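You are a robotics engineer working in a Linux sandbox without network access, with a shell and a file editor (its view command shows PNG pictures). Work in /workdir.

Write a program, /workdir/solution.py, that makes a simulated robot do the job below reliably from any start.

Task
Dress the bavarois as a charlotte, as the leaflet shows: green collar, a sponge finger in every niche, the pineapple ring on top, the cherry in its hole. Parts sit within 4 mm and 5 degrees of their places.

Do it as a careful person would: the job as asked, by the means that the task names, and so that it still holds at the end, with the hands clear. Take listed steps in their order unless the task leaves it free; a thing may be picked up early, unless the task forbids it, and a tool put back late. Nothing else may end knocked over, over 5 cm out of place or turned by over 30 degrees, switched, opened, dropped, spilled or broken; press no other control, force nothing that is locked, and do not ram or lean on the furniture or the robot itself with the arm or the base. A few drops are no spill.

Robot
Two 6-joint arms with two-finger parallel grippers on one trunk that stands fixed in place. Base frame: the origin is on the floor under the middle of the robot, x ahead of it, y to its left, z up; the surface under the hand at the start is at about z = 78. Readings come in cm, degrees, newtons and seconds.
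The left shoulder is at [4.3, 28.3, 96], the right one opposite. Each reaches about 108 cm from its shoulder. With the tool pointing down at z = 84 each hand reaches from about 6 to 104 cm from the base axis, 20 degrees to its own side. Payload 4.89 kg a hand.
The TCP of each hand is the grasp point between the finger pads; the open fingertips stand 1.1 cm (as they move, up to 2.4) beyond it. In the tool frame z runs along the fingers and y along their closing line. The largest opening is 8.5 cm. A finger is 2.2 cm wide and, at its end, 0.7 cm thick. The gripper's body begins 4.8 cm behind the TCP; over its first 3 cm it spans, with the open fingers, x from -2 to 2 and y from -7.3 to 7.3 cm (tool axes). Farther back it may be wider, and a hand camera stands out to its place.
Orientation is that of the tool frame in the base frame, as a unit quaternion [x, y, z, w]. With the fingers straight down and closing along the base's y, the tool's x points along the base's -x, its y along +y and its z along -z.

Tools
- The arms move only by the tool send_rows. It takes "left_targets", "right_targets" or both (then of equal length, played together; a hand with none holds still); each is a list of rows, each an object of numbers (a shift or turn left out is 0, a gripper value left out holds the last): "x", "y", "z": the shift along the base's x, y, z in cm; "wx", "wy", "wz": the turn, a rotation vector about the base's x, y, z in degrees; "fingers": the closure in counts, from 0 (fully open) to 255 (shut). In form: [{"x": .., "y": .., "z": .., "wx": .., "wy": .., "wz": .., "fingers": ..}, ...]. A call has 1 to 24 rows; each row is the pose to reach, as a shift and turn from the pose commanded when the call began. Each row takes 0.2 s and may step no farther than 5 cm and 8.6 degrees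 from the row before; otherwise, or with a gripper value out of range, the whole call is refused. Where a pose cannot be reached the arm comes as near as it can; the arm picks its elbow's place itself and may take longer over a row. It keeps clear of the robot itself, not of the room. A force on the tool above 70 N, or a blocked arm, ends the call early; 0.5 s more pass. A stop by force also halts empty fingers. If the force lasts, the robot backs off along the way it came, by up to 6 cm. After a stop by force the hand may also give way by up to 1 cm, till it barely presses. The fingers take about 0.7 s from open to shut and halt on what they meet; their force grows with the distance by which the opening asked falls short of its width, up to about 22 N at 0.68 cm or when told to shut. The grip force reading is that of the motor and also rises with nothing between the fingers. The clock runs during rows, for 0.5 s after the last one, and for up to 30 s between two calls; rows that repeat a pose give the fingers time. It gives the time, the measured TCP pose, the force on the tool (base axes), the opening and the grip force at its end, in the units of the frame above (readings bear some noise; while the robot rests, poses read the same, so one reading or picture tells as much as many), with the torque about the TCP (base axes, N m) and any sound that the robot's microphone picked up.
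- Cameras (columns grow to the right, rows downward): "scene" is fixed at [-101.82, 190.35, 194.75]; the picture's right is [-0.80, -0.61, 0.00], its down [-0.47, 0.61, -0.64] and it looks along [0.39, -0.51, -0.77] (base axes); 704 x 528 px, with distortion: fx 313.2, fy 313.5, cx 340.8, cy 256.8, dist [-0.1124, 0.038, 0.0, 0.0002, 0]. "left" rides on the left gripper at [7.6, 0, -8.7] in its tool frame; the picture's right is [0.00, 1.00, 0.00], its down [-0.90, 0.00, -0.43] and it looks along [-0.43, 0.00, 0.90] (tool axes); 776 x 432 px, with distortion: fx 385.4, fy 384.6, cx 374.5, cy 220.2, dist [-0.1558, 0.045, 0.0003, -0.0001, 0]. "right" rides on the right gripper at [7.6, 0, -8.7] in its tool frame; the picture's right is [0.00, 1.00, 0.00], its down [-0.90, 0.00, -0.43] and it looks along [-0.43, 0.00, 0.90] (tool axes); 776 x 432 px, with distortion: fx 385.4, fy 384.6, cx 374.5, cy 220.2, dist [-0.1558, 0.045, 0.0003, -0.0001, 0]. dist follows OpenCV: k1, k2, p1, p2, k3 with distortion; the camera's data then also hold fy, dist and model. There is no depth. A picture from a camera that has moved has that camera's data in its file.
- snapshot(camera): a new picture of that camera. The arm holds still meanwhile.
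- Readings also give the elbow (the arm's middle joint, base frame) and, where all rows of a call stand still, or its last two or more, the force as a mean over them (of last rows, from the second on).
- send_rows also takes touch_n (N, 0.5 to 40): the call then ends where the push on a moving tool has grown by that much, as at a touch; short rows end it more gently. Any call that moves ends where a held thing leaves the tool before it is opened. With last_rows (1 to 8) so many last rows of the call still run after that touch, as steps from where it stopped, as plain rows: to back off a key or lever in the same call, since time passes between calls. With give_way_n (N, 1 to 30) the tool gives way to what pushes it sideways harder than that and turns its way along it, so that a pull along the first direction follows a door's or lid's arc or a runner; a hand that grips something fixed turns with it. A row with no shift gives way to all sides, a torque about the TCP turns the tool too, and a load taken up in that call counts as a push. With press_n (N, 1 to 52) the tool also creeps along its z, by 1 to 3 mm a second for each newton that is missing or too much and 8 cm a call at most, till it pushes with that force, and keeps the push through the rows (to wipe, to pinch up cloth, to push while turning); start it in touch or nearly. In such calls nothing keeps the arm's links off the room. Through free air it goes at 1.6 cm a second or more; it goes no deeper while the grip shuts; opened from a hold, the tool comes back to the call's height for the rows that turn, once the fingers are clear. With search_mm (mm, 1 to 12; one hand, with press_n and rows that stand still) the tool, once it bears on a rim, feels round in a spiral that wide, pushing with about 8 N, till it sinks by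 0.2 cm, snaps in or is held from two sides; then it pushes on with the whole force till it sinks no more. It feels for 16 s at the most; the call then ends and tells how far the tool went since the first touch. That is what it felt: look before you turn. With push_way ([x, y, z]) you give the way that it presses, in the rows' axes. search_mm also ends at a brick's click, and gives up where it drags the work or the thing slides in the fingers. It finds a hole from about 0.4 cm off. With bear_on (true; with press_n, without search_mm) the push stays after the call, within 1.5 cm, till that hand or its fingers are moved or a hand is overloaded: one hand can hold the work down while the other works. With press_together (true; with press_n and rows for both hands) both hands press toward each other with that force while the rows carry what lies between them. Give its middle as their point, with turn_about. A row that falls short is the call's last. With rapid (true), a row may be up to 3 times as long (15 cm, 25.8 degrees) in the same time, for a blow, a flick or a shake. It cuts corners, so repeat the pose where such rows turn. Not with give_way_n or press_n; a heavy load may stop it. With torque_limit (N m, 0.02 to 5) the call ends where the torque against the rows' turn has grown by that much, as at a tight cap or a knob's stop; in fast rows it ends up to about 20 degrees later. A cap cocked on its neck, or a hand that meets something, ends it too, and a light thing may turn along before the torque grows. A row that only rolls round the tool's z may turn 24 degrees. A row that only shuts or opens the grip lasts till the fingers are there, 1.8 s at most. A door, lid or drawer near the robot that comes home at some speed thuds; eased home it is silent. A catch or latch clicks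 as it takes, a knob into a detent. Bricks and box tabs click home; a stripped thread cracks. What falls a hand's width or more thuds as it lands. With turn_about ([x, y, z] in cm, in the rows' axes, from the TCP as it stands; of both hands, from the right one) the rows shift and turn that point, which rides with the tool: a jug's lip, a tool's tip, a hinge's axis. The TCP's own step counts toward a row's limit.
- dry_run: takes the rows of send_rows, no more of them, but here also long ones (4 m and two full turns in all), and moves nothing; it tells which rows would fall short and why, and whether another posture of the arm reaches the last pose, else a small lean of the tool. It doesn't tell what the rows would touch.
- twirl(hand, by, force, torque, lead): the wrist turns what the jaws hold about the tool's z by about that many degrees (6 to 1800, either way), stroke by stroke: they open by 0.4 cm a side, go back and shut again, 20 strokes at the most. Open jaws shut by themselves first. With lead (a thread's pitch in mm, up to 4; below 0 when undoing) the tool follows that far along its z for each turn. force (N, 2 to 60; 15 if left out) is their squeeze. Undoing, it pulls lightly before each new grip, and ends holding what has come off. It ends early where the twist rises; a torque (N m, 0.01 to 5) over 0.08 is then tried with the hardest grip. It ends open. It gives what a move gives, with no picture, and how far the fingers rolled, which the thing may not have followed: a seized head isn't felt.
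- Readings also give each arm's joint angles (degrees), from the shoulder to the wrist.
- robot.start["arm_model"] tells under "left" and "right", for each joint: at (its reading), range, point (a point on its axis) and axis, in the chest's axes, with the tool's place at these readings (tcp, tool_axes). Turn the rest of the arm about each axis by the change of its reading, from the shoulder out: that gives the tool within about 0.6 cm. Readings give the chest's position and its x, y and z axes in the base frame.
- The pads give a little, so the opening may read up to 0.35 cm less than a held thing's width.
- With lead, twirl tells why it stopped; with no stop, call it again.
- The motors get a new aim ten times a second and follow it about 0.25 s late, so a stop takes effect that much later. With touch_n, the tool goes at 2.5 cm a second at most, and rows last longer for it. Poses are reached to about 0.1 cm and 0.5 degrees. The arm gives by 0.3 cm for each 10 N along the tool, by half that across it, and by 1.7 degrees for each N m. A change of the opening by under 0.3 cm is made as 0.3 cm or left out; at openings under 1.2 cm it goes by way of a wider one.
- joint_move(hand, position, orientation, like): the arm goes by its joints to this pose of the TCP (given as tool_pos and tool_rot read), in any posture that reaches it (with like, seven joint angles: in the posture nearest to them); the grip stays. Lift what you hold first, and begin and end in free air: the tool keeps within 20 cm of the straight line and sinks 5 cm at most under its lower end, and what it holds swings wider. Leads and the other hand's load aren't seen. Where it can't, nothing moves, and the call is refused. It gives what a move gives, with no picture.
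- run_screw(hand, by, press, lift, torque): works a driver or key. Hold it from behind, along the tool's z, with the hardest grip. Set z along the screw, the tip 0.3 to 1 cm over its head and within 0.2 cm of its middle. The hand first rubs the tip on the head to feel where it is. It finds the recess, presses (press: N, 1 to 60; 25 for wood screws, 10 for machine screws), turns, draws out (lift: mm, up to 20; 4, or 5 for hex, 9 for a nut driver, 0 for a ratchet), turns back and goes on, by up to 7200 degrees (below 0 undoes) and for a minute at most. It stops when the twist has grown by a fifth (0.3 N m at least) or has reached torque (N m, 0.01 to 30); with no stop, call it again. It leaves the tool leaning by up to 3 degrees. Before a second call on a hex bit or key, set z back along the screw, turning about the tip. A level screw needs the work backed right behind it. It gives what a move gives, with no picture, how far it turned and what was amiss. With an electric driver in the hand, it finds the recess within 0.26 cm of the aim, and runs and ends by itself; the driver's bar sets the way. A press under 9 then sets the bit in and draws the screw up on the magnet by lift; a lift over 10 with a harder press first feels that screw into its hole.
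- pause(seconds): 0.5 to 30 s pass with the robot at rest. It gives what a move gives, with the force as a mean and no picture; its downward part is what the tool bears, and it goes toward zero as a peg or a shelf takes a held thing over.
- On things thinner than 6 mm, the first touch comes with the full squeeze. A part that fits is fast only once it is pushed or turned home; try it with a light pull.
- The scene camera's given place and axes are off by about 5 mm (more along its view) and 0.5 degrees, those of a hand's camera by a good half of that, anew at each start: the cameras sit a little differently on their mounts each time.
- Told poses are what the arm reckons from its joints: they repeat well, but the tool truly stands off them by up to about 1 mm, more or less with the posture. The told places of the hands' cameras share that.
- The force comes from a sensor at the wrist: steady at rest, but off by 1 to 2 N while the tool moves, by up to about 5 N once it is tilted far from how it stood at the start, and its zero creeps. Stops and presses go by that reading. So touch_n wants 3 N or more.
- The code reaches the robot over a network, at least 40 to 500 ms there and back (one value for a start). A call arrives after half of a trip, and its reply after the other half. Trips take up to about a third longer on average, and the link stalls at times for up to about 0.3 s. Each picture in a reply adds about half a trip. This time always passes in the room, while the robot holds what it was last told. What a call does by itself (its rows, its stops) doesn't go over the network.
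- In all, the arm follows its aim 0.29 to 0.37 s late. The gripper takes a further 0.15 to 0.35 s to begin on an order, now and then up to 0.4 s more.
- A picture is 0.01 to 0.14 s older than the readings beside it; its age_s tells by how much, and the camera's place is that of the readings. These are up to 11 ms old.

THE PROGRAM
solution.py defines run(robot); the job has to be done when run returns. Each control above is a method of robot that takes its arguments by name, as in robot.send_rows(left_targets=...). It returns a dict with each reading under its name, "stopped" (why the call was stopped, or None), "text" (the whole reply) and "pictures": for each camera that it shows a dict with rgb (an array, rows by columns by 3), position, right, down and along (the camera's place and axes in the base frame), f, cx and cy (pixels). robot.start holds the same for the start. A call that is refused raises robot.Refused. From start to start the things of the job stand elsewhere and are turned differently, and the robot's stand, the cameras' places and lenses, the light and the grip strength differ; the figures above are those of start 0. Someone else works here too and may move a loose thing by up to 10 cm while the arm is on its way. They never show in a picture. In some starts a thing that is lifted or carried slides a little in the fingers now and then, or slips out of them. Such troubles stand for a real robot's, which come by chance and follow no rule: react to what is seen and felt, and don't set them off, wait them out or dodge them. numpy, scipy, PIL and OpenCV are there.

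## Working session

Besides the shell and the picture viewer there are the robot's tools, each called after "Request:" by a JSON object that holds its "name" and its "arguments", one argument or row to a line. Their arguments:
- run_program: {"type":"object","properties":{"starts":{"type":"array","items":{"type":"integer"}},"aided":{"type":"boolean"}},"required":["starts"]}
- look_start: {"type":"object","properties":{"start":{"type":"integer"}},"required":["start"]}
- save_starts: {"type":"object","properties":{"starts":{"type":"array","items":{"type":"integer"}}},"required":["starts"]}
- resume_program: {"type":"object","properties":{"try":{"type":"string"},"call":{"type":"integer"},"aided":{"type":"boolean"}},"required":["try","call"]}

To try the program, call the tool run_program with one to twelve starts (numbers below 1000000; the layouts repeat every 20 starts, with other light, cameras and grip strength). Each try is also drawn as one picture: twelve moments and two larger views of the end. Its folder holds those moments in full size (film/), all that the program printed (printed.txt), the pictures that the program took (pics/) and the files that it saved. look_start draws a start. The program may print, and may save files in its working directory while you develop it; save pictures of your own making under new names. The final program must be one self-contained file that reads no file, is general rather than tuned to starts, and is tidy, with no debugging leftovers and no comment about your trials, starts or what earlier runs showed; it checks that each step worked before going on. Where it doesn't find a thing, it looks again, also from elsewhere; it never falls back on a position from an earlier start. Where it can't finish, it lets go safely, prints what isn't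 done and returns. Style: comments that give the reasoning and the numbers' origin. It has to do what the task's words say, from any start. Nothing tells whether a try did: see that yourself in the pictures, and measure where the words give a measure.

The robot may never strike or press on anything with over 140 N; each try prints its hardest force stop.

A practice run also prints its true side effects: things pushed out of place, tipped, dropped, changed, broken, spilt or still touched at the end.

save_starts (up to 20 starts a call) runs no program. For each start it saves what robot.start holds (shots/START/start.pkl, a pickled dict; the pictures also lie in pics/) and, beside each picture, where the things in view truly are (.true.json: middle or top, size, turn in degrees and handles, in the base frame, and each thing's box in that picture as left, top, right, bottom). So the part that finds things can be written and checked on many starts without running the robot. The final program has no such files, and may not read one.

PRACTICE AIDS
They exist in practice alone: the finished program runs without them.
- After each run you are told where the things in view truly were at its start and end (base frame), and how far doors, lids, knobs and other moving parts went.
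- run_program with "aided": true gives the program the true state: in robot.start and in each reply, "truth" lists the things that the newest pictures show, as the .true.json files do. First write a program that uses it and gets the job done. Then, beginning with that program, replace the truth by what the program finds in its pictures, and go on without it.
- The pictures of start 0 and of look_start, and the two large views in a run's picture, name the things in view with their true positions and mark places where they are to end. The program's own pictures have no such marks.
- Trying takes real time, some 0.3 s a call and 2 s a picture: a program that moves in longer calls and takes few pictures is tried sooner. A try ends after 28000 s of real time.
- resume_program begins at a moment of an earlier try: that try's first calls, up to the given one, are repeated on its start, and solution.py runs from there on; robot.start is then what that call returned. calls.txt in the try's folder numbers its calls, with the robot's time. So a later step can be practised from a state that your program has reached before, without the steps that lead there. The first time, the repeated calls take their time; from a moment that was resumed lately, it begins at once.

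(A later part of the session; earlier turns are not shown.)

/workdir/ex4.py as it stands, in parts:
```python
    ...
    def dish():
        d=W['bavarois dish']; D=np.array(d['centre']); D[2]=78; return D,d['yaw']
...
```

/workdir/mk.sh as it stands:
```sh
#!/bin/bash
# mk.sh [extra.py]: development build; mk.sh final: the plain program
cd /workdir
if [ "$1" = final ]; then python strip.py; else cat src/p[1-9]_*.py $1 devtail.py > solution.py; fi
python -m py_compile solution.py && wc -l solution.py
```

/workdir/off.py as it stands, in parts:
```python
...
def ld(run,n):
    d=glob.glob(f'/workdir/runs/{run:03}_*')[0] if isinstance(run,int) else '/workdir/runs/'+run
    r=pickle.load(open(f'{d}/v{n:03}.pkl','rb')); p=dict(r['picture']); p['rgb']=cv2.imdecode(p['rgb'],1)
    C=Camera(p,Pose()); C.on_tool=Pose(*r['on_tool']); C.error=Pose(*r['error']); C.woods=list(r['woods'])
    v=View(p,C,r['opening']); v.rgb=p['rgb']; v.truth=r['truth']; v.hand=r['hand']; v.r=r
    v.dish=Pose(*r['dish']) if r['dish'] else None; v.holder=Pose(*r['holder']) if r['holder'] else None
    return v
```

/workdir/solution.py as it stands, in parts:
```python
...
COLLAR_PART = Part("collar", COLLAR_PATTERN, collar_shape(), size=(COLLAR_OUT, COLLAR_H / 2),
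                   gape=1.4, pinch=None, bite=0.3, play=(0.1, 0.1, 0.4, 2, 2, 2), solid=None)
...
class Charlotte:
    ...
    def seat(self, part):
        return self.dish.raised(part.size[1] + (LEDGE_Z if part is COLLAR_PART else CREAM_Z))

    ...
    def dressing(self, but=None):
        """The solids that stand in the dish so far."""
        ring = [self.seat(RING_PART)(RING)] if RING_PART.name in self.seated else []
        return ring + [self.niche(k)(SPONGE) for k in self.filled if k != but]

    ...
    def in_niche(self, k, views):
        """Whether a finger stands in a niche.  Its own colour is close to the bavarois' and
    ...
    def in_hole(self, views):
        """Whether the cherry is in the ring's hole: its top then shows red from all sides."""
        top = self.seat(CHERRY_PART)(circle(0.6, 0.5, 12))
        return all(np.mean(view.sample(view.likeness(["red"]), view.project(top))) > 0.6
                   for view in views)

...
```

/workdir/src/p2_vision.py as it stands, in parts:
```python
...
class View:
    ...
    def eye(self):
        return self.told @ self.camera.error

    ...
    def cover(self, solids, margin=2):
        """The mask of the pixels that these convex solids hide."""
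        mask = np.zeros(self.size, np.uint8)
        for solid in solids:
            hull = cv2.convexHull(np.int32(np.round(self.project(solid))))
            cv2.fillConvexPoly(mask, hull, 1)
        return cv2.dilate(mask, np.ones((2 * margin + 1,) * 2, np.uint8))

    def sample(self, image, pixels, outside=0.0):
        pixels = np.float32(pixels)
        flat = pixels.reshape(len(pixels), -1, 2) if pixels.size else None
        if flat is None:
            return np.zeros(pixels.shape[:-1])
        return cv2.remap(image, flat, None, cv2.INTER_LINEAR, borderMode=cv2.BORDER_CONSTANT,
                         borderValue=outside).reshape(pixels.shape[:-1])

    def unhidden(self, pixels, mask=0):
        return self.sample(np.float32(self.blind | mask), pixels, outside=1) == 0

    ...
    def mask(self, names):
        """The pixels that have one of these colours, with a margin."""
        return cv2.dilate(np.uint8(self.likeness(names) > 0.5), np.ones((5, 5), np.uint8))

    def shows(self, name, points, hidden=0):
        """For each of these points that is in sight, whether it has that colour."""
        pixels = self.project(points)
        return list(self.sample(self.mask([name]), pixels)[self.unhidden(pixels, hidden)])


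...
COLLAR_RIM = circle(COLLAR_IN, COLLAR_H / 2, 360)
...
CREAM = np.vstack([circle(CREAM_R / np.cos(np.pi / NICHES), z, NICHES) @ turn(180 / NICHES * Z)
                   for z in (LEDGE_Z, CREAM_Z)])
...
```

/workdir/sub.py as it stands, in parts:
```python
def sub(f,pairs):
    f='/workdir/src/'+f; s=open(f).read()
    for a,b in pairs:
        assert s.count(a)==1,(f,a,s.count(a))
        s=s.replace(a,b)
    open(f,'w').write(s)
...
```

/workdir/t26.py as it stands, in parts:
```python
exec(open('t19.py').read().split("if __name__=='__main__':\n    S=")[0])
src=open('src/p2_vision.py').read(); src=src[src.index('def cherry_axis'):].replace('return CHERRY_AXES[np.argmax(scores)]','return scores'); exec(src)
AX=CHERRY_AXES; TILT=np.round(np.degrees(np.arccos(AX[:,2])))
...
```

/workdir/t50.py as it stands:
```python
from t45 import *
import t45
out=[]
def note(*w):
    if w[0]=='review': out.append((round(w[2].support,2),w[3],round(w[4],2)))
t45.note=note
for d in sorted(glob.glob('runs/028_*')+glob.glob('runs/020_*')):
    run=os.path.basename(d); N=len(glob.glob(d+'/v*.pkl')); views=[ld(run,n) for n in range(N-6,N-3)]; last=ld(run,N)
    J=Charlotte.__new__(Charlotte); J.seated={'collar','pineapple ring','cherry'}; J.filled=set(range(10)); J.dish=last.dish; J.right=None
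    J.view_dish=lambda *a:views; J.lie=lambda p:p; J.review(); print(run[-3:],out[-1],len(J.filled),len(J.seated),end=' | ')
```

```bash
cd /workdir && python - <<'E'
from sub import *
sub('p2_vision.py',[('''        return list(self.sample(self.mask([name]), pixels)[self.unhidden(pixels, hidden)])
''','''        return (self.sample(self.mask([name]), pixels) > 0)[self.unhidden(pixels, hidden)].tolist()
''')])
E
python -W error t50.py; echo; cat > t51.py <<'E'
# the colour checks have to fail where the things are not there
from t45 import *
for run in ('028_start115','028_start294','028_start244'):
    res=[]
    for n in range(12,60):
        v=ld(run,n); r=v.r
        if r['opening']<8 or r['dish'] is None or np.linalg.norm((v.eye.p-v.dish.p)[:2])>10 or v.eye.p[2]<100: continue
        J=Charlotte.__new__(Charlotte); J.seated=set(r['seated']); J.filled=set(r['filled']); J.dish=v.dish
        g=v.shows('green',J.seat(COLLAR_PART)(COLLAR_RIM),v.cover([J.dish(CREAM),*J.dressing()]))
        res.append(f"{n}:{'c' if 'collar' in J.seated else '-'}{np.mean(g):.1f}{'H' if J.in_hole([v]) else ''}{sorted(set(k for k in range(10) if J.in_niche(k,[v]))-J.filled) if 'collar' in J.seated else ''}")
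    print(run,*res)
E
python -W error t51.py; ./mk.sh final; awk 'length>100{print FNR": "length}' solution.py
```

```text
t10 (0.65, 402, 1.0) 10 3 | t22 (0.62, 414, 1.0) 10 3 | rt3 (0.61, 407, 1.0) 10 3 | rt5 (0.56, 401, 1.0) 10 3 | t69 (0.64, 403, 1.0) 10 3 | rt7 (0.62, 403, 1.0) 10 3 | t70 (0.67, 398, 1.0) 10 3 | t74 (0.6, 396, 1.0) 10 3 | 115 (0.65, 401, 1.0) 10 3 | 229 (0.62, 399, 1.0) 10 3 | 230 (0.61, 403, 1.0) 10 3 | 244 (0.57, 411, 1.0) 10 3 | 245 (0.51, 397, 1.0) 10 3 | 250 (0.66, 405, 1.0) 10 3 | 255 (0.65, 373, 1.0) 10 3 | 263 (0.66, 398, 1.0) 10 3 | 264 (0.61, 403, 1.0) 10 3 | 273 (0.59, 389, 1.0) 10 3 | 284 (0.56, 405, 1.0) 10 3 | 294 (0.65, 387, 1.0) 10 3 | 
028_start115 13:-0.0 15:-0.0 17:-0.0 34:c1.0[] 35:c1.0[] 42:c1.0[] 43:c1.0[] 49:c1.0[] 53:c1.0[] 57:c1.0[]
028_start294 13:-0.0 15:-0.0 17:-0.0 24:c1.0[] 25:c1.0[] 32:c1.0[] 33:c1.0[] 39:c1.0[] 45:c1.0[] 51:c1.0[] 55:c1.0[] 59:c1.0[]
028_start244 13:-0.0 15:-0.0 17:-0.0 24:c0.8[] 25:c1.0[] 32:c1.0[] 33:c1.0[] 39:c1.0[] 43:c1.0[] 47:c1.0[] 51:c1.0[] 55:c1.0[] 59:c1.0[]
1441 solution.pyException ignored in: <_io.FileIO name='/workdir/src/p1_geometry.py' mode='rb' closefd=True>
Traceback (most recent call last):
  File "/workdir/off.py", line 2, in <genexpr>
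    exec(''.join(open(f).read() for f in sorted(glob.glob('/workdir/src/p[123]_*.py'))))
ResourceWarning: unclosed file <_io.TextIOWrapper name='/workdir/src/p1_geometry.py' mode='r' encoding='UTF-8'>
Exception ignored in: <_io.FileIO name='/workdir/src/p2_vision.py' mode='rb' closefd=True>
Traceback (most recent call last):
  File "/workdir/off.py", line 2, in <genexpr>
    exec(''.join(open(f).read() for f in sorted(glob.glob('/workdir/src/p[123]_*.py'))))
ResourceWarning: unclosed file <_io.TextIOWrapper name='/workdir/src/p2_vision.py' mode='r' encoding='UTF-8'>
Exception ignored in: <_io.FileIO name='/workdir/src/p3_find.py' mode='rb' closefd=True>
Traceback (most recent call last):
  File "/workdir/off.py", line 2, in <genexpr>
    exec(''.join(open(f).read() for f in sorted(glob.glob('/workdir/src/p[123]_*.py'))))
ResourceWarning: unclosed file <_io.TextIOWrapper name='/workdir/src/p3_find.py' mode='r' encoding='UTF-8'>
Exception ignored in: <_io.FileIO name='/workdir/src/p4_hand.py' mode='rb' closefd=True>
Traceback (most recent call last):
  File "/workdir/t45.py", line 3, in <module>
    exec(open('/workdir/src/p4_hand.py').read()); exec(open('/workdir/src/p5_job.py').read())
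ResourceWarning: unclosed file <_io.TextIOWrapper name='/workdir/src/p4_hand.py' mode='r' encoding='UTF-8'>
Exception ignored in: <_io.FileIO name='/workdir/src/p5_job.py' mode='rb' closefd=True>
Traceback (most recent call last):
  File "/workdir/t45.py", line 3, in <module>
    exec(open('/workdir/src/p4_hand.py').read()); exec(open('/workdir/src/p5_job.py').read())
ResourceWarning: unclosed file <_io.TextIOWrapper name='/workdir/src/p5_job.py' mode='r' encoding='UTF-8'>
Exception ignored in: <_io.FileIO name='/workdir/runs/020_start10/v088.pkl' mode='rb' closefd=True>
Traceback (most recent call last):
  File "/workdir/off.py", line 33, in ld
    r=pickle.load(open(f'{d}/v{n:03}.pkl','rb')); p=dict(r['picture']); p['rgb']=cv2.imdecode(p['rgb'],1)
ResourceWarning: unclosed file <_io.BufferedReader name='/workdir/runs/020_start10/v088.pkl'>
Exception ignored in: <_io.FileIO name='/workdir/runs/020_start10/v089.pkl' mode='rb' closefd=True>
Traceback (most recent call last):
  File "/workdir/off.py", line 33, in ld
    r=pickle.load(open(f'{d}/v{n:03}.pkl','rb')); p=dict(r['picture']); p['rgb']=cv2.imdecode(p['rgb'],1)
ResourceWarning: unclosed file <_io.BufferedReader name='/workdir/runs/020_start10/v089.pkl'>
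Exception ignored in: <_io.FileIO name='/workdir/runs/020_start10/v090.pkl' mode='rb' closefd=True>
Traceback (most recent call last):
  File "/workdir/off.py", line 33, in ld
    r=pickle.load(open(f'{d}/v{n:03}.pkl','rb')); p=dict(r['picture']); p['rgb']=cv2.imdecode(p['rgb'],1)
ResourceWarning: unclosed file <_io.BufferedReader name='/workdir/runs/020_start10/v090.pkl'>
Exception ignored in: <_io.FileIO name='/workdir/runs/020_start10/v094.pkl' mode='rb' closefd=True>
Traceback (most recent call last):
  File "/workdir/off.py", line 33, in ld
    r=pickle.load(open(f'{d}/v{n:03}.pkl','rb')); p=dict(r['picture']); p['rgb']=cv2.imdecode(p['rgb'],1)
ResourceWarning: unclosed file <_io.BufferedReader name='/workdir/runs/020_start10/v094.pkl'>
Exception ignored in: <_io.FileIO name='/workdir/runs/020_start22/v118.pkl' mode='rb' closefd=True>
Traceback (most recent call last):
  File "/workdir/off.py", line 33, in ld
    r=pickle.load(open(f'{d}/v{n:03}.pkl','rb')); p=dict(r['picture']); p['rgb']=cv2.imdecode(p['rgb'],1)
ResourceWarning: unclosed file <_io.BufferedReader name='/workdir/runs/020_start22/v118.pkl'>
Exception ignored in: <_io.FileIO name='/workdir/runs/020_start22/v119.pkl' mode='rb' closefd=True>
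Traceback (most recent call last):
  File "/workdir/off.py", line 33, in ld
    r=pickle.load(open(f'{d}/v{n:03}.pkl','rb')); p=dict(r['picture']); p['rgb']=cv2.imdecode(p['rgb'],1)
ResourceWarning: unclosed file <_io.BufferedReader name='/workdir/runs/020_start22/v119.pkl'>
Exception ignored in: <_io.FileIO name='/workdir/runs/020_start22/v120.pkl' mode='rb' closefd=True>
Traceback (most recent call last):
  File "/workdir/off.py", line 33, in ld
    r=pickle.load(open(f'{d}/v{n:03}.pkl','rb')); p=dict(r['picture']); p['rgb']=cv2.imdecode(p['rgb'],1)
ResourceWarning: unclosed file <_io.BufferedReader name='/workdir/runs/020_start22/v120.pkl'>
Exception ignored in: <_io.FileIO name='/workdir/runs/020_start22/v124.pkl' mode='rb' closefd=True>
Traceback (most recent call last):
  File "/workdir/off.py", line 33, in ld
    r=pickle.load(open(f'{d}/v{n:03}.pkl','rb')); p=dict(r['picture']); p['rgb']=cv2.imdecode(p['rgb'],1)
ResourceWarning: unclosed file <_io.BufferedReader name='/workdir/runs/020_start22/v124.pkl'>
Exception ignored in: <_io.FileIO name='/workdir/runs/020_start3/v095.pkl' mode='rb' closefd=True>
Traceback (most recent call last):
  File "/workdir/off.py", line 33, in ld
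    r=pickle.load(open(f'{d}/v{n:03}.pkl','rb')); p=dict(r['picture']); p['rgb']=cv2.imdecode(p['rgb'],1)
ResourceWarning: unclosed file <_io.BufferedReader name='/workdir/runs/020_start3/v095.pkl'>
Exception ignored in: <_io.FileIO name='/workdir/runs/020_start3/v096.pkl' mode='rb' closefd=True>
Traceback (most recent call last):
  File "/workdir/off.py", line 33, in ld
    r=pickle.load(open(f'{d}/v{n:03}.pkl','rb')); p=dict(r['picture']); p['rgb']=cv2.imdecode(p['rgb'],1)
ResourceWarning: unclosed file <_io.BufferedReader name='/workdir/runs/020_start3/v096.pkl'>
Exception ignored in: <_io.FileIO name='/workdir/runs/020_start3/v097.pkl' mode='rb' closefd=True>
Traceback (most recent call last):
  File "/workdir/off.py", line 33, in ld
    r=pickle.load(open(f'{d}/v{n:03}.pkl','rb')); p=dict(r['picture']); p['rgb']=cv2.imdecode(p['rgb'],1)
ResourceWarning: unclosed file <_io.BufferedReader name='/workdir/runs/020_start3/v097.pkl'>
Exception ignored in: <_io.FileIO name='/workdir/runs/020_start3/v101.pkl' mode='rb' closefd=True>
Traceback (most recent call last):
  File "/workdir/off.py", line 33, in ld
    r=pickle.load(open(f'{d}/v{n:03}.pkl','rb')); p=dict(r['picture']); p['rgb']=cv2.imdecode(p['rgb'],1)
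ResourceWarning: unclosed file <_io.BufferedReader name='/workdir/runs/020_start3/v101.pkl'>
Exception ignored in: <_io.FileIO name='/workdir/runs/020_start5/v088.pkl' mode='rb' closefd=True>
Traceback (most recent call last):
  File "/workdir/off.py", line 33, in ld
    r=pickle.load(open(f'{d}/v{n:03}.pkl','rb')); p=dict(r['picture']); p['rgb']=cv2.imdecode(p['rgb'],1)
ResourceWarning: unclosed file <_io.BufferedReader name='/workdir/runs/020_start5/v088.pkl'>
Exception ignored in: <_io.FileIO name='/workdir/runs/020_start5/v089.pkl' mode='rb' closefd=True>
Traceback (most recent call last):
  File "/workdir/off.py", line 33, in ld
    r=pickle.load(open(f'{d}/v{n:03}.pkl','rb')); p=dict(r['picture']); p['rgb']=cv2.imdecode(p['rgb'],1)
ResourceWarning: unclosed file <_io.BufferedReader name='/workdir/runs/020_start5/v089.pkl'>
Exception ignored in: <_io.FileIO name='/workdir/runs/020_start5/v090.pkl' mode='rb' closefd=True>
Traceback (most recent call last):
  File "/workdir/off.py", line 33, in ld
    r=pickle.load(open(f'{d}/v{n:03}.pkl','rb')); p=dict(r['picture']); p['rgb']=cv2.imdecode(p['rgb'],1)
ResourceWarning: unclosed file <_io.BufferedReader name='/workdir/runs/020_start5/v090.pkl'>
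Exception ignored in: <_io.FileIO name='/workdir/runs/020_start5/v094.pkl' mode='rb' closefd=True>
Traceback (most recent call last):
  File "/workdir/off.py", line 33, in ld
    r=pickle.load(open(f'{d}/v{n:03}.pkl','rb')); p=dict(r['picture']); p['rgb']=cv2.imdecode(p['rgb'],1)
ResourceWarning: unclosed file <_io.BufferedReader name='/workdir/runs/020_start5/v094.pkl'>
Exception ignored in: <_io.FileIO name='/workdir/runs/020_start69/v139.pkl' mode='rb' closefd=True>
Traceback (most recent call last):
  File "/workdir/off.py", line 33, in ld
    r=pickle.load(open(f'{d}/v{n:03}.pkl','rb')); p=dict(r['picture']); p['rgb']=cv2.imdecode(p['rgb'],1)
ResourceWarning: unclosed file <_io.BufferedReader name='/workdir/runs/020_start69/v139.pkl'>
Exception ignored in: <_io.FileIO name='/workdir/runs/020_start69/v140.pkl' mode='rb' closefd=True>
Traceback (most recent call last):
  File "/workdir/off.py", line 33, in ld
    r=pickle.load(open(f'{d}/v{n:03}.pkl','rb')); p=dict(r['picture']); p['rgb']=cv2.imdecode(p['rgb'],1)
ResourceWarning: unclosed file <_io.BufferedReader name='/workdir/runs/020_start69/v140.pkl'>
Exception ignored in: <_io.FileIO name='/workdir/runs/020_start69/v141.pkl' mode='rb' closefd=True>
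Traceback (most recent call last):
  File "/workdir/off.py", line 33, in ld
    r=pickle.load(open(f'{d}/v{n:03}.pkl','rb')); p=dict(r['picture']); p['rgb']=cv2.imdecode(p['rgb'],1)
ResourceWarning: unclosed file <_io.BufferedReader name='/workdir/runs/020_start69/v141.pkl'>
Exception ignored in: <_io.FileIO name='/workdir/runs/020_start69/v145.pkl' mode='rb' closefd=True>
Traceback (most recent call last):
  File "/workdir/off.py", line 33, in ld
    r=pickle.load(open(f'{d}/v{n:03}.pkl','rb')); p=dict(r['picture']); p['rgb']=cv2.imdecode(p['rgb'],1)
ResourceWarning: unclosed file <_io.BufferedReader name='/workdir/runs/020_start69/v145.pkl'>
Exception ignored in: <_io.FileIO name='/workdir/runs/020_start7/v088.pkl' mode='rb' closefd=True>
Traceback (most recent call last):
  File "/workdir/off.py", line 33, in ld
    r=pickle.load(open(f'{d}/v{n:03}.pkl','rb')); p=dict(r['picture']); p['rgb']=cv2.imdecode(p['rgb'],1)
ResourceWarning: unclosed file <_io.BufferedReader name='/workdir/runs/020_start7/v088.pkl'>
Exception ignored in: <_io.FileIO name='/workdir/runs/020_start7/v089.pkl' mode='rb' closefd=True>
Traceback (most recent call last):
  File "/workdir/off.py", line 33, in ld
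    r=pickle.load(open(f'{d}/v{n:03}.pkl','rb')); p=dict(r['picture']); p['rgb']=cv2.imdecode(p['rgb'],1)
ResourceWarning: unclosed file <_io.BufferedReader name='/workdir/runs/020_start7/v089.pkl'>
Exception ignored in: <_io.FileIO name='/workdir/runs/020_start7/v090.pkl' mode='rb' closefd=True>
Traceback (most recent call last):
  File "/workdir/off.py", line 33, in ld
    r=pickle.load(open(f'{d}/v{n:03}.pkl','rb')); p=dict(r['picture']); p['rgb']=cv2.imdecode(p['rgb'],1)
ResourceWarning: unclosed file <_io.BufferedReader name='/workdir/runs/020_start7/v090.pkl'>
Exception ignored in: <_io.FileIO name='/workdir/runs/020_start7/v094.pkl' mode='rb' closefd=True>
Traceback (most recent call last):
  File "/workdir/off.py", line 33, in ld
    r=pickle.load(open(f'{d}/v{n:03}.pkl','rb')); p=dict(r['picture']); p['rgb']=cv2.imdecode(p['rgb'],1)
ResourceWarning: unclosed file <_io.BufferedReader name='/workdir/runs/020_start7/v094.pkl'>
Exception ignored in: <_io.FileIO name='/workdir/runs/020_start70/v091.pkl' mode='rb' closefd=True>
Traceback (most recent call last):
  File "/workdir/off.py", line 33, in ld
    r=pickle.load(open(f'{d}/v{n:03}.pkl','rb')); p=dict(r['picture']); p['rgb']=cv2.imdecode(p['rgb'],1)
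ResourceWarning: unclosed file <_io.BufferedReader name='/workdir/runs/020_start70/v091.pkl'>
Exception ignored in: <_io.FileIO name='/workdir/runs/020_start70/v092.pkl' mode='rb' closefd=True>
Traceback (most recent call last):
  File "/workdir/off.py", line 33, in ld
    r=pickle.load(open(f'{d}/v{n:03}.pkl','rb')); p=dict(r['picture']); p['rgb']=cv2.imdecode(p['rgb'],1)
ResourceWarning: unclosed file <_io.BufferedReader name='/workdir/runs/020_start70/v092.pkl'>
Exception ignored in: <_io.FileIO name='/workdir/runs/020_start70/v093.pkl' mode='rb' closefd=True>
Traceback (most recent call last):
  File "/workdir/off.py", line 33, in ld
    r=pickle.load(open(f'{d}/v{n:03}.pkl','rb')); p=dict(r['picture']); p['rgb']=cv2.imdecode(p['rgb'],1)
ResourceWarning: unclosed file <_io.BufferedReader name='/workdir/runs/020_start70/v093.pkl'>
Exception ignored in: <_io.FileIO name='/workdir/runs/020_start70/v097.pkl' mode='rb' closefd=True>
Traceback (most recent call last):
  File "/workdir/off.py", line 33, in ld
    r=pickle.load(open(f'{d}/v{n:03}.pkl','rb')); p=dict(r['picture']); p['rgb']=cv2.imdecode(p['rgb'],1)
ResourceWarning: unclosed file <_io.BufferedReader name='/workdir/runs/020_start70/v097.pkl'>
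Exception ignored in: <_io.FileIO name='/workdir/runs/020_start74/v102.pkl' mode='rb' closefd=True>
Traceback (most recent call last):
  File "/workdir/off.py", line 33, in ld
    r=pickle.load(open(f'{d}/v{n:03}.pkl','rb')); p=dict(r['picture']); p['rgb']=cv2.imdecode(p['rgb'],1)
ResourceWarning: unclosed file <_io.BufferedReader name='/workdir/runs/020_start74/v102.pkl'>
Exception ignored in: <_io.FileIO name='/workdir/runs/020_start74/v103.pkl' mode='rb' closefd=True>
Traceback (most recent call last):
  File "/workdir/off.py", line 33, in ld
    r=pickle.load(open(f'{d}/v{n:03}.pkl','rb')); p=dict(r['picture']); p['rgb']=cv2.imdecode(p['rgb'],1)
ResourceWarning: unclosed file <_io.BufferedReader name='/workdir/runs/020_start74/v103.pkl'>
Exception ignored in: <_io.FileIO name='/workdir/runs/020_start74/v104.pkl' mode='rb' closefd=True>
Traceback (most recent call last):
  File "/workdir/off.py", line 33, in ld
    r=pickle.load(open(f'{d}/v{n:03}.pkl','rb')); p=dict(r['picture']); p['rgb']=cv2.imdecode(p['rgb'],1)
ResourceWarning: unclosed file <_io.BufferedReader name='/workdir/runs/020_start74/v104.pkl'>
Exception ignored in: <_io.FileIO name='/workdir/runs/020_start74/v108.pkl' mode='rb' closefd=True>
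Traceback (most recent call last):
  File "/workdir/off.py", line 33, in ld
    r=pickle.load(open(f'{d}/v{n:03}.pkl','rb')); p=dict(r['picture']); p['rgb']=cv2.imdecode(p['rgb'],1)
ResourceWarning: unclosed file <_io.BufferedReader name='/workdir/runs/020_start74/v108.pkl'>
Exception ignored in: <_io.FileIO name='/workdir/runs/028_start115/v114.pkl' mode='rb' closefd=True>
Traceback (most recent call last):
  File "/workdir/off.py", line 33, in ld
    r=pickle.load(open(f'{d}/v{n:03}.pkl','rb')); p=dict(r['picture']); p['rgb']=cv2.imdecode(p['rgb'],1)
ResourceWarning: unclosed file <_io.BufferedReader name='/workdir/runs/028_start115/v114.pkl'>
Exception ignored in: <_io.FileIO name='/workdir/runs/028_start115/v115.pkl' mode='rb' closefd=True>
Traceback (most recent call last):
  File "/workdir/off.py", line 33, in ld
    r=pickle.load(open(f'{d}/v{n:03}.pkl','rb')); p=dict(r['picture']); p['rgb']=cv2.imdecode(p['rgb'],1)
< truncated lines 195-979 >
...','rb')); p=dict(r['picture']); p['rgb']=cv2.imdecode(p['rgb'],1)
ResourceWarning: unclosed file <_io.BufferedReader name='/workdir/runs/028_start244/v021.pkl'>
Exception ignored in: <_io.FileIO name='/workdir/runs/028_start244/v022.pkl' mode='rb' closefd=True>
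Traceback (most recent call last):
  File "/workdir/off.py", line 33, in ld
    r=pickle.load(open(f'{d}/v{n:03}.pkl','rb')); p=dict(r['picture']); p['rgb']=cv2.imdecode(p['rgb'],1)
ResourceWarning: unclosed file <_io.BufferedReader name='/workdir/runs/028_start244/v022.pkl'>
Exception ignored in: <_io.FileIO name='/workdir/runs/028_start244/v023.pkl' mode='rb' closefd=True>
Traceback (most recent call last):
  File "/workdir/off.py", line 33, in ld
    r=pickle.load(open(f'{d}/v{n:03}.pkl','rb')); p=dict(r['picture']); p['rgb']=cv2.imdecode(p['rgb'],1)
ResourceWarning: unclosed file <_io.BufferedReader name='/workdir/runs/028_start244/v023.pkl'>
Exception ignored in: <_io.FileIO name='/workdir/runs/028_start244/v024.pkl' mode='rb' closefd=True>
Traceback (most recent call last):
  File "/workdir/off.py", line 33, in ld
    r=pickle.load(open(f'{d}/v{n:03}.pkl','rb')); p=dict(r['picture']); p['rgb']=cv2.imdecode(p['rgb'],1)
ResourceWarning: unclosed file <_io.BufferedReader name='/workdir/runs/028_start244/v024.pkl'>
Exception ignored in: <_io.FileIO name='/workdir/runs/028_start244/v025.pkl' mode='rb' closefd=True>
Traceback (most recent call last):
  File "/workdir/off.py", line 33, in ld
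    r=pickle.load(open(f'{d}/v{n:03}.pkl','rb')); p=dict(r['picture']); p['rgb']=cv2.imdecode(p['rgb'],1)
ResourceWarning: unclosed file <_io.BufferedReader name='/workdir/runs/028_start244/v025.pkl'>
Exception ignored in: <_io.FileIO name='/workdir/runs/028_start244/v026.pkl' mode='rb' closefd=True>
Traceback (most recent call last):
  File "/workdir/off.py", line 33, in ld
    r=pickle.load(open(f'{d}/v{n:03}.pkl','rb')); p=dict(r['picture']); p['rgb']=cv2.imdecode(p['rgb'],1)
ResourceWarning: unclosed file <_io.BufferedReader name='/workdir/runs/028_start244/v026.pkl'>
Exception ignored in: <_io.FileIO name='/workdir/runs/028_start244/v027.pkl' mode='rb' closefd=True>
Traceback (most recent call last):
  File "/workdir/off.py", line 33, in ld
    r=pickle.load(open(f'{d}/v{n:03}.pkl','rb')); p=dict(r['picture']); p['rgb']=cv2.imdecode(p['rgb'],1)
ResourceWarning: unclosed file <_io.BufferedReader name='/workdir/runs/028_start244/v027.pkl'>
Exception ignored in: <_io.FileIO name='/workdir/runs/028_start244/v028.pkl' mode='rb' closefd=True>
Traceback (most recent call last):
  File "/workdir/off.py", line 33, in ld
    r=pickle.load(open(f'{d}/v{n:03}.pkl','rb')); p=dict(r['picture']); p['rgb']=cv2.imdecode(p['rgb'],1)
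ResourceWarning: unclosed file <_io.BufferedReader name='/workdir/runs/028_start244/v028.pkl'>
Exception ignored in: <_io.FileIO name='/workdir/runs/028_start244/v029.pkl' mode='rb' closefd=True>
Traceback (most recent call last):
  File "/workdir/off.py", line 33, in ld
    r=pickle.load(open(f'{d}/v{n:03}.pkl','rb')); p=dict(r['picture']); p['rgb']=cv2.imdecode(p['rgb'],1)
ResourceWarning: unclosed file <_io.BufferedReader name='/workdir/runs/028_start244/v029.pkl'>
Exception ignored in: <_io.FileIO name='/workdir/runs/028_start244/v030.pkl' mode='rb' closefd=True>
Traceback (most recent call last):
  File "/workdir/off.py", line 33, in ld
    r=pickle.load(open(f'{d}/v{n:03}.pkl','rb')); p=dict(r['picture']); p['rgb']=cv2.imdecode(p['rgb'],1)
ResourceWarning: unclosed file <_io.BufferedReader name='/workdir/runs/028_start244/v030.pkl'>
Exception ignored in: <_io.FileIO name='/workdir/runs/028_start244/v031.pkl' mode='rb' closefd=True>
Traceback (most recent call last):
  File "/workdir/off.py", line 33, in ld
    r=pickle.load(open(f'{d}/v{n:03}.pkl','rb')); p=dict(r['picture']); p['rgb']=cv2.imdecode(p['rgb'],1)
ResourceWarning: unclosed file <_io.BufferedReader name='/workdir/runs/028_start244/v031.pkl'>
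Exception ignored in: <_io.FileIO name='/workdir/runs/028_start244/v032.pkl' mode='rb' closefd=True>
Traceback (most recent call last):
  File "/workdir/off.py", line 33, in ld
    r=pickle.load(open(f'{d}/v{n:03}.pkl','rb')); p=dict(r['picture']); p['rgb']=cv2.imdecode(p['rgb'],1)
ResourceWarning: unclosed file <_io.BufferedReader name='/workdir/runs/028_start244/v032.pkl'>
Exception ignored in: <_io.FileIO name='/workdir/runs/028_start244/v033.pkl' mode='rb' closefd=True>
Traceback (most recent call last):
  File "/workdir/off.py", line 33, in ld
    r=pickle.load(open(f'{d}/v{n:03}.pkl','rb')); p=dict(r['picture']); p['rgb']=cv2.imdecode(p['rgb'],1)
ResourceWarning: unclosed file <_io.BufferedReader name='/workdir/runs/028_start244/v033.pkl'>
Exception ignored in: <_io.FileIO name='/workdir/runs/028_start244/v034.pkl' mode='rb' closefd=True>
Traceback (most recent call last):
  File "/workdir/off.py", line 33, in ld
    r=pickle.load(open(f'{d}/v{n:03}.pkl','rb')); p=dict(r['picture']); p['rgb']=cv2.imdecode(p['rgb'],1)
ResourceWarning: unclosed file <_io.BufferedReader name='/workdir/runs/028_start244/v034.pkl'>
Exception ignored in: <_io.FileIO name='/workdir/runs/028_start244/v035.pkl' mode='rb' closefd=True>
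Traceback (most recent call last):
  File "/workdir/off.py", line 33, in ld
    r=pickle.load(open(f'{d}/v{n:03}.pkl','rb')); p=dict(r['picture']); p['rgb']=cv2.imdecode(p['rgb'],1)
ResourceWarning: unclosed file <_io.BufferedReader name='/workdir/runs/028_start244/v035.pkl'>
Exception ignored in: <_io.FileIO name='/workdir/runs/028_start244/v036.pkl' mode='rb' closefd=True>
Traceback (most recent call last):
  File "/workdir/off.py", line 33, in ld
    r=pickle.load(open(f'{d}/v{n:03}.pkl','rb')); p=dict(r['picture']); p['rgb']=cv2.imdecode(p['rgb'],1)
ResourceWarning: unclosed file <_io.BufferedReader name='/workdir/runs/028_start244/v036.pkl'>
Exception ignored in: <_io.FileIO name='/workdir/runs/028_start244/v037.pkl' mode='rb' closefd=True>
Traceback (most recent call last):
  File "/workdir/off.py", line 33, in ld
    r=pickle.load(open(f'{d}/v{n:03}.pkl','rb')); p=dict(r['picture']); p['rgb']=cv2.imdecode(p['rgb'],1)
ResourceWarning: unclosed file <_io.BufferedReader name='/workdir/runs/028_start244/v037.pkl'>
Exception ignored in: <_io.FileIO name='/workdir/runs/028_start244/v038.pkl' mode='rb' closefd=True>
Traceback (most recent call last):
  File "/workdir/off.py", line 33, in ld
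    r=pickle.load(open(f'{d}/v{n:03}.pkl','rb')); p=dict(r['picture']); p['rgb']=cv2.imdecode(p['rgb'],1)
ResourceWarning: unclosed file <_io.BufferedReader name='/workdir/runs/028_start244/v038.pkl'>
Exception ignored in: <_io.FileIO name='/workdir/runs/028_start244/v039.pkl' mode='rb' closefd=True>
Traceback (most recent call last):
  File "/workdir/off.py", line 33, in ld
    r=pickle.load(open(f'{d}/v{n:03}.pkl','rb')); p=dict(r['picture']); p['rgb']=cv2.imdecode(p['rgb'],1)
ResourceWarning: unclosed file <_io.BufferedReader name='/workdir/runs/028_start244/v039.pkl'>
Exception ignored in: <_io.FileIO name='/workdir/runs/028_start244/v040.pkl' mode='rb' closefd=True>
Traceback (most recent call last):
  File "/workdir/off.py", line 33, in ld
    r=pickle.load(open(f'{d}/v{n:03}.pkl','rb')); p=dict(r['picture']); p['rgb']=cv2.imdecode(p['rgb'],1)
ResourceWarning: unclosed file <_io.BufferedReader name='/workdir/runs/028_start244/v040.pkl'>
Exception ignored in: <_io.FileIO name='/workdir/runs/028_start244/v041.pkl' mode='rb' closefd=True>
Traceback (most recent call last):
  File "/workdir/off.py", line 33, in ld
    r=pickle.load(open(f'{d}/v{n:03}.pkl','rb')); p=dict(r['picture']); p['rgb']=cv2.imdecode(p['rgb'],1)
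ResourceWarning: unclosed file <_io.BufferedReader name='/workdir/runs/028_start244/v041.pkl'>
Exception ignored in: <_io.FileIO name='/workdir/runs/028_start244/v042.pkl' mode='rb' closefd=True>
Traceback (most recent call last):
  File "/workdir/off.py", line 33, in ld
    r=pickle.load(open(f'{d}/v{n:03}.pkl','rb')); p=dict(r['picture']); p['rgb']=cv2.imdecode(p['rgb'],1)
ResourceWarning: unclosed file <_io.BufferedReader name='/workdir/runs/028_start244/v042.pkl'>
Exception ignored in: <_io.FileIO name='/workdir/runs/028_start244/v043.pkl' mode='rb' closefd=True>
Traceback (most recent call last):
  File "/workdir/off.py", line 33, in ld
    r=pickle.load(open(f'{d}/v{n:03}.pkl','rb')); p=dict(r['picture']); p['rgb']=cv2.imdecode(p['rgb'],1)
ResourceWarning: unclosed file <_io.BufferedReader name='/workdir/runs/028_start244/v043.pkl'>
Exception ignored in: <_io.FileIO name='/workdir/runs/028_start244/v044.pkl' mode='rb' closefd=True>
Traceback (most recent call last):
  File "/workdir/off.py", line 33, in ld
    r=pickle.load(open(f'{d}/v{n:03}.pkl','rb')); p=dict(r['picture']); p['rgb']=cv2.imdecode(p['rgb'],1)
ResourceWarning: unclosed file <_io.BufferedReader name='/workdir/runs/028_start244/v044.pkl'>
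Exception ignored in: <_io.FileIO name='/workdir/runs/028_start244/v045.pkl' mode='rb' closefd=True>
Traceback (most recent call last):
  File "/workdir/off.py", line 33, in ld
    r=pickle.load(open(f'{d}/v{n:03}.pkl','rb')); p=dict(r['picture']); p['rgb']=cv2.imdecode(p['rgb'],1)
ResourceWarning: unclosed file <_io.BufferedReader name='/workdir/runs/028_start244/v045.pkl'>
Exception ignored in: <_io.FileIO name='/workdir/runs/028_start244/v046.pkl' mode='rb' closefd=True>
Traceback (most recent call last):
  File "/workdir/off.py", line 33, in ld
    r=pickle.load(open(f'{d}/v{n:03}.pkl','rb')); p=dict(r['picture']); p['rgb']=cv2.imdecode(p['rgb'],1)
ResourceWarning: unclosed file <_io.BufferedReader name='/workdir/runs/028_start244/v046.pkl'>
Exception ignored in: <_io.FileIO name='/workdir/runs/028_start244/v047.pkl' mode='rb' closefd=True>
Traceback (most recent call last):
  File "/workdir/off.py", line 33, in ld
    r=pickle.load(open(f'{d}/v{n:03}.pkl','rb')); p=dict(r['picture']); p['rgb']=cv2.imdecode(p['rgb'],1)
ResourceWarning: unclosed file <_io.BufferedReader name='/workdir/runs/028_start244/v047.pkl'>
Exception ignored in: <_io.FileIO name='/workdir/runs/028_start244/v048.pkl' mode='rb' closefd=True>
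Traceback (most recent call last):
  File "/workdir/off.py", line 33, in ld
    r=pickle.load(open(f'{d}/v{n:03}.pkl','rb')); p=dict(r['picture']); p['rgb']=cv2.imdecode(p['rgb'],1)
ResourceWarning: unclosed file <_io.BufferedReader name='/workdir/runs/028_start244/v048.pkl'>
Exception ignored in: <_io.FileIO name='/workdir/runs/028_start244/v049.pkl' mode='rb' closefd=True>
Traceback (most recent call last):
  File "/workdir/off.py", line 33, in ld
    r=pickle.load(open(f'{d}/v{n:03}.pkl','rb')); p=dict(r['picture']); p['rgb']=cv2.imdecode(p['rgb'],1)
ResourceWarning: unclosed file <_io.BufferedReader name='/workdir/runs/028_start244/v049.pkl'>
Exception ignored in: <_io.FileIO name='/workdir/runs/028_start244/v050.pkl' mode='rb' closefd=True>
Traceback (most recent call last):
  File "/workdir/off.py", line 33, in ld
    r=pickle.load(open(f'{d}/v{n:03}.pkl','rb')); p=dict(r['picture']); p['rgb']=cv2.imdecode(p['rgb'],1)
ResourceWarning: unclosed file <_io.BufferedReader name='/workdir/runs/028_start244/v050.pkl'>
Exception ignored in: <_io.FileIO name='/workdir/runs/028_start244/v051.pkl' mode='rb' closefd=True>
Traceback (most recent call last):
  File "/workdir/off.py", line 33, in ld
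    r=pickle.load(open(f'{d}/v{n:03}.pkl','rb')); p=dict(r['picture']); p['rgb']=cv2.imdecode(p['rgb'],1)
ResourceWarning: unclosed file <_io.BufferedReader name='/workdir/runs/028_start244/v051.pkl'>
Exception ignored in: <_io.FileIO name='/workdir/runs/028_start244/v052.pkl' mode='rb' closefd=True>
Traceback (most recent call last):
  File "/workdir/off.py", line 33, in ld
    r=pickle.load(open(f'{d}/v{n:03}.pkl','rb')); p=dict(r['picture']); p['rgb']=cv2.imdecode(p['rgb'],1)
ResourceWarning: unclosed file <_io.BufferedReader name='/workdir/runs/028_start244/v052.pkl'>
Exception ignored in: <_io.FileIO name='/workdir/runs/028_start244/v053.pkl' mode='rb' closefd=True>
Traceback (most recent call last):
  File "/workdir/off.py", line 33, in ld
    r=pickle.load(open(f'{d}/v{n:03}.pkl','rb')); p=dict(r['picture']); p['rgb']=cv2.imdecode(p['rgb'],1)
ResourceWarning: unclosed file <_io.BufferedReader name='/workdir/runs/028_start244/v053.pkl'>
Exception ignored in: <_io.FileIO name='/workdir/runs/028_start244/v054.pkl' mode='rb' closefd=True>
Traceback (most recent call last):
  File "/workdir/off.py", line 33, in ld
    r=pickle.load(open(f'{d}/v{n:03}.pkl','rb')); p=dict(r['picture']); p['rgb']=cv2.imdecode(p['rgb'],1)
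ResourceWarning: unclosed file <_io.BufferedReader name='/workdir/runs/028_start244/v054.pkl'>
Exception ignored in: <_io.FileIO name='/workdir/runs/028_start244/v055.pkl' mode='rb' closefd=True>
Traceback (most recent call last):
  File "/workdir/off.py", line 33, in ld
    r=pickle.load(open(f'{d}/v{n:03}.pkl','rb')); p=dict(r['picture']); p['rgb']=cv2.imdecode(p['rgb'],1)
ResourceWarning: unclosed file <_io.BufferedReader name='/workdir/runs/028_start244/v055.pkl'>
Exception ignored in: <_io.FileIO name='/workdir/runs/028_start244/v056.pkl' mode='rb' closefd=True>
Traceback (most recent call last):
  File "/workdir/off.py", line 33, in ld
    r=pickle.load(open(f'{d}/v{n:03}.pkl','rb')); p=dict(r['picture']); p['rgb']=cv2.imdecode(p['rgb'],1)
ResourceWarning: unclosed file <_io.BufferedReader name='/workdir/runs/028_start244/v056.pkl'>
Exception ignored in: <_io.FileIO name='/workdir/runs/028_start244/v057.pkl' mode='rb' closefd=True>
Traceback (most recent call last):
  File "/workdir/off.py", line 33, in ld
    r=pickle.load(open(f'{d}/v{n:03}.pkl','rb')); p=dict(r['picture']); p['rgb']=cv2.imdecode(p['rgb'],1)
ResourceWarning: unclosed file <_io.BufferedReader name='/workdir/runs/028_start244/v057.pkl'>
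Exception ignored in: <_io.FileIO name='/workdir/runs/028_start244/v058.pkl' mode='rb' closefd=True>
Traceback (most recent call last):
  File "/workdir/off.py", line 33, in ld
    r=pickle.load(open(f'{d}/v{n:03}.pkl','rb')); p=dict(r['picture']); p['rgb']=cv2.imdecode(p['rgb'],1)
ResourceWarning: unclosed file <_io.BufferedReader name='/workdir/runs/028_start244/v058.pkl'>
Exception ignored in: <_io.FileIO name='/workdir/runs/028_start244/v059.pkl' mode='rb' closefd=True>
Traceback (most recent call last):
  File "/workdir/off.py", line 33, in ld
    r=pickle.load(open(f'{d}/v{n:03}.pkl','rb')); p=dict(r['picture']); p['rgb']=cv2.imdecode(p['rgb'],1)
ResourceWarning: unclosed file <_io.BufferedReader name='/workdir/runs/028_start244/v059.pkl'>
```

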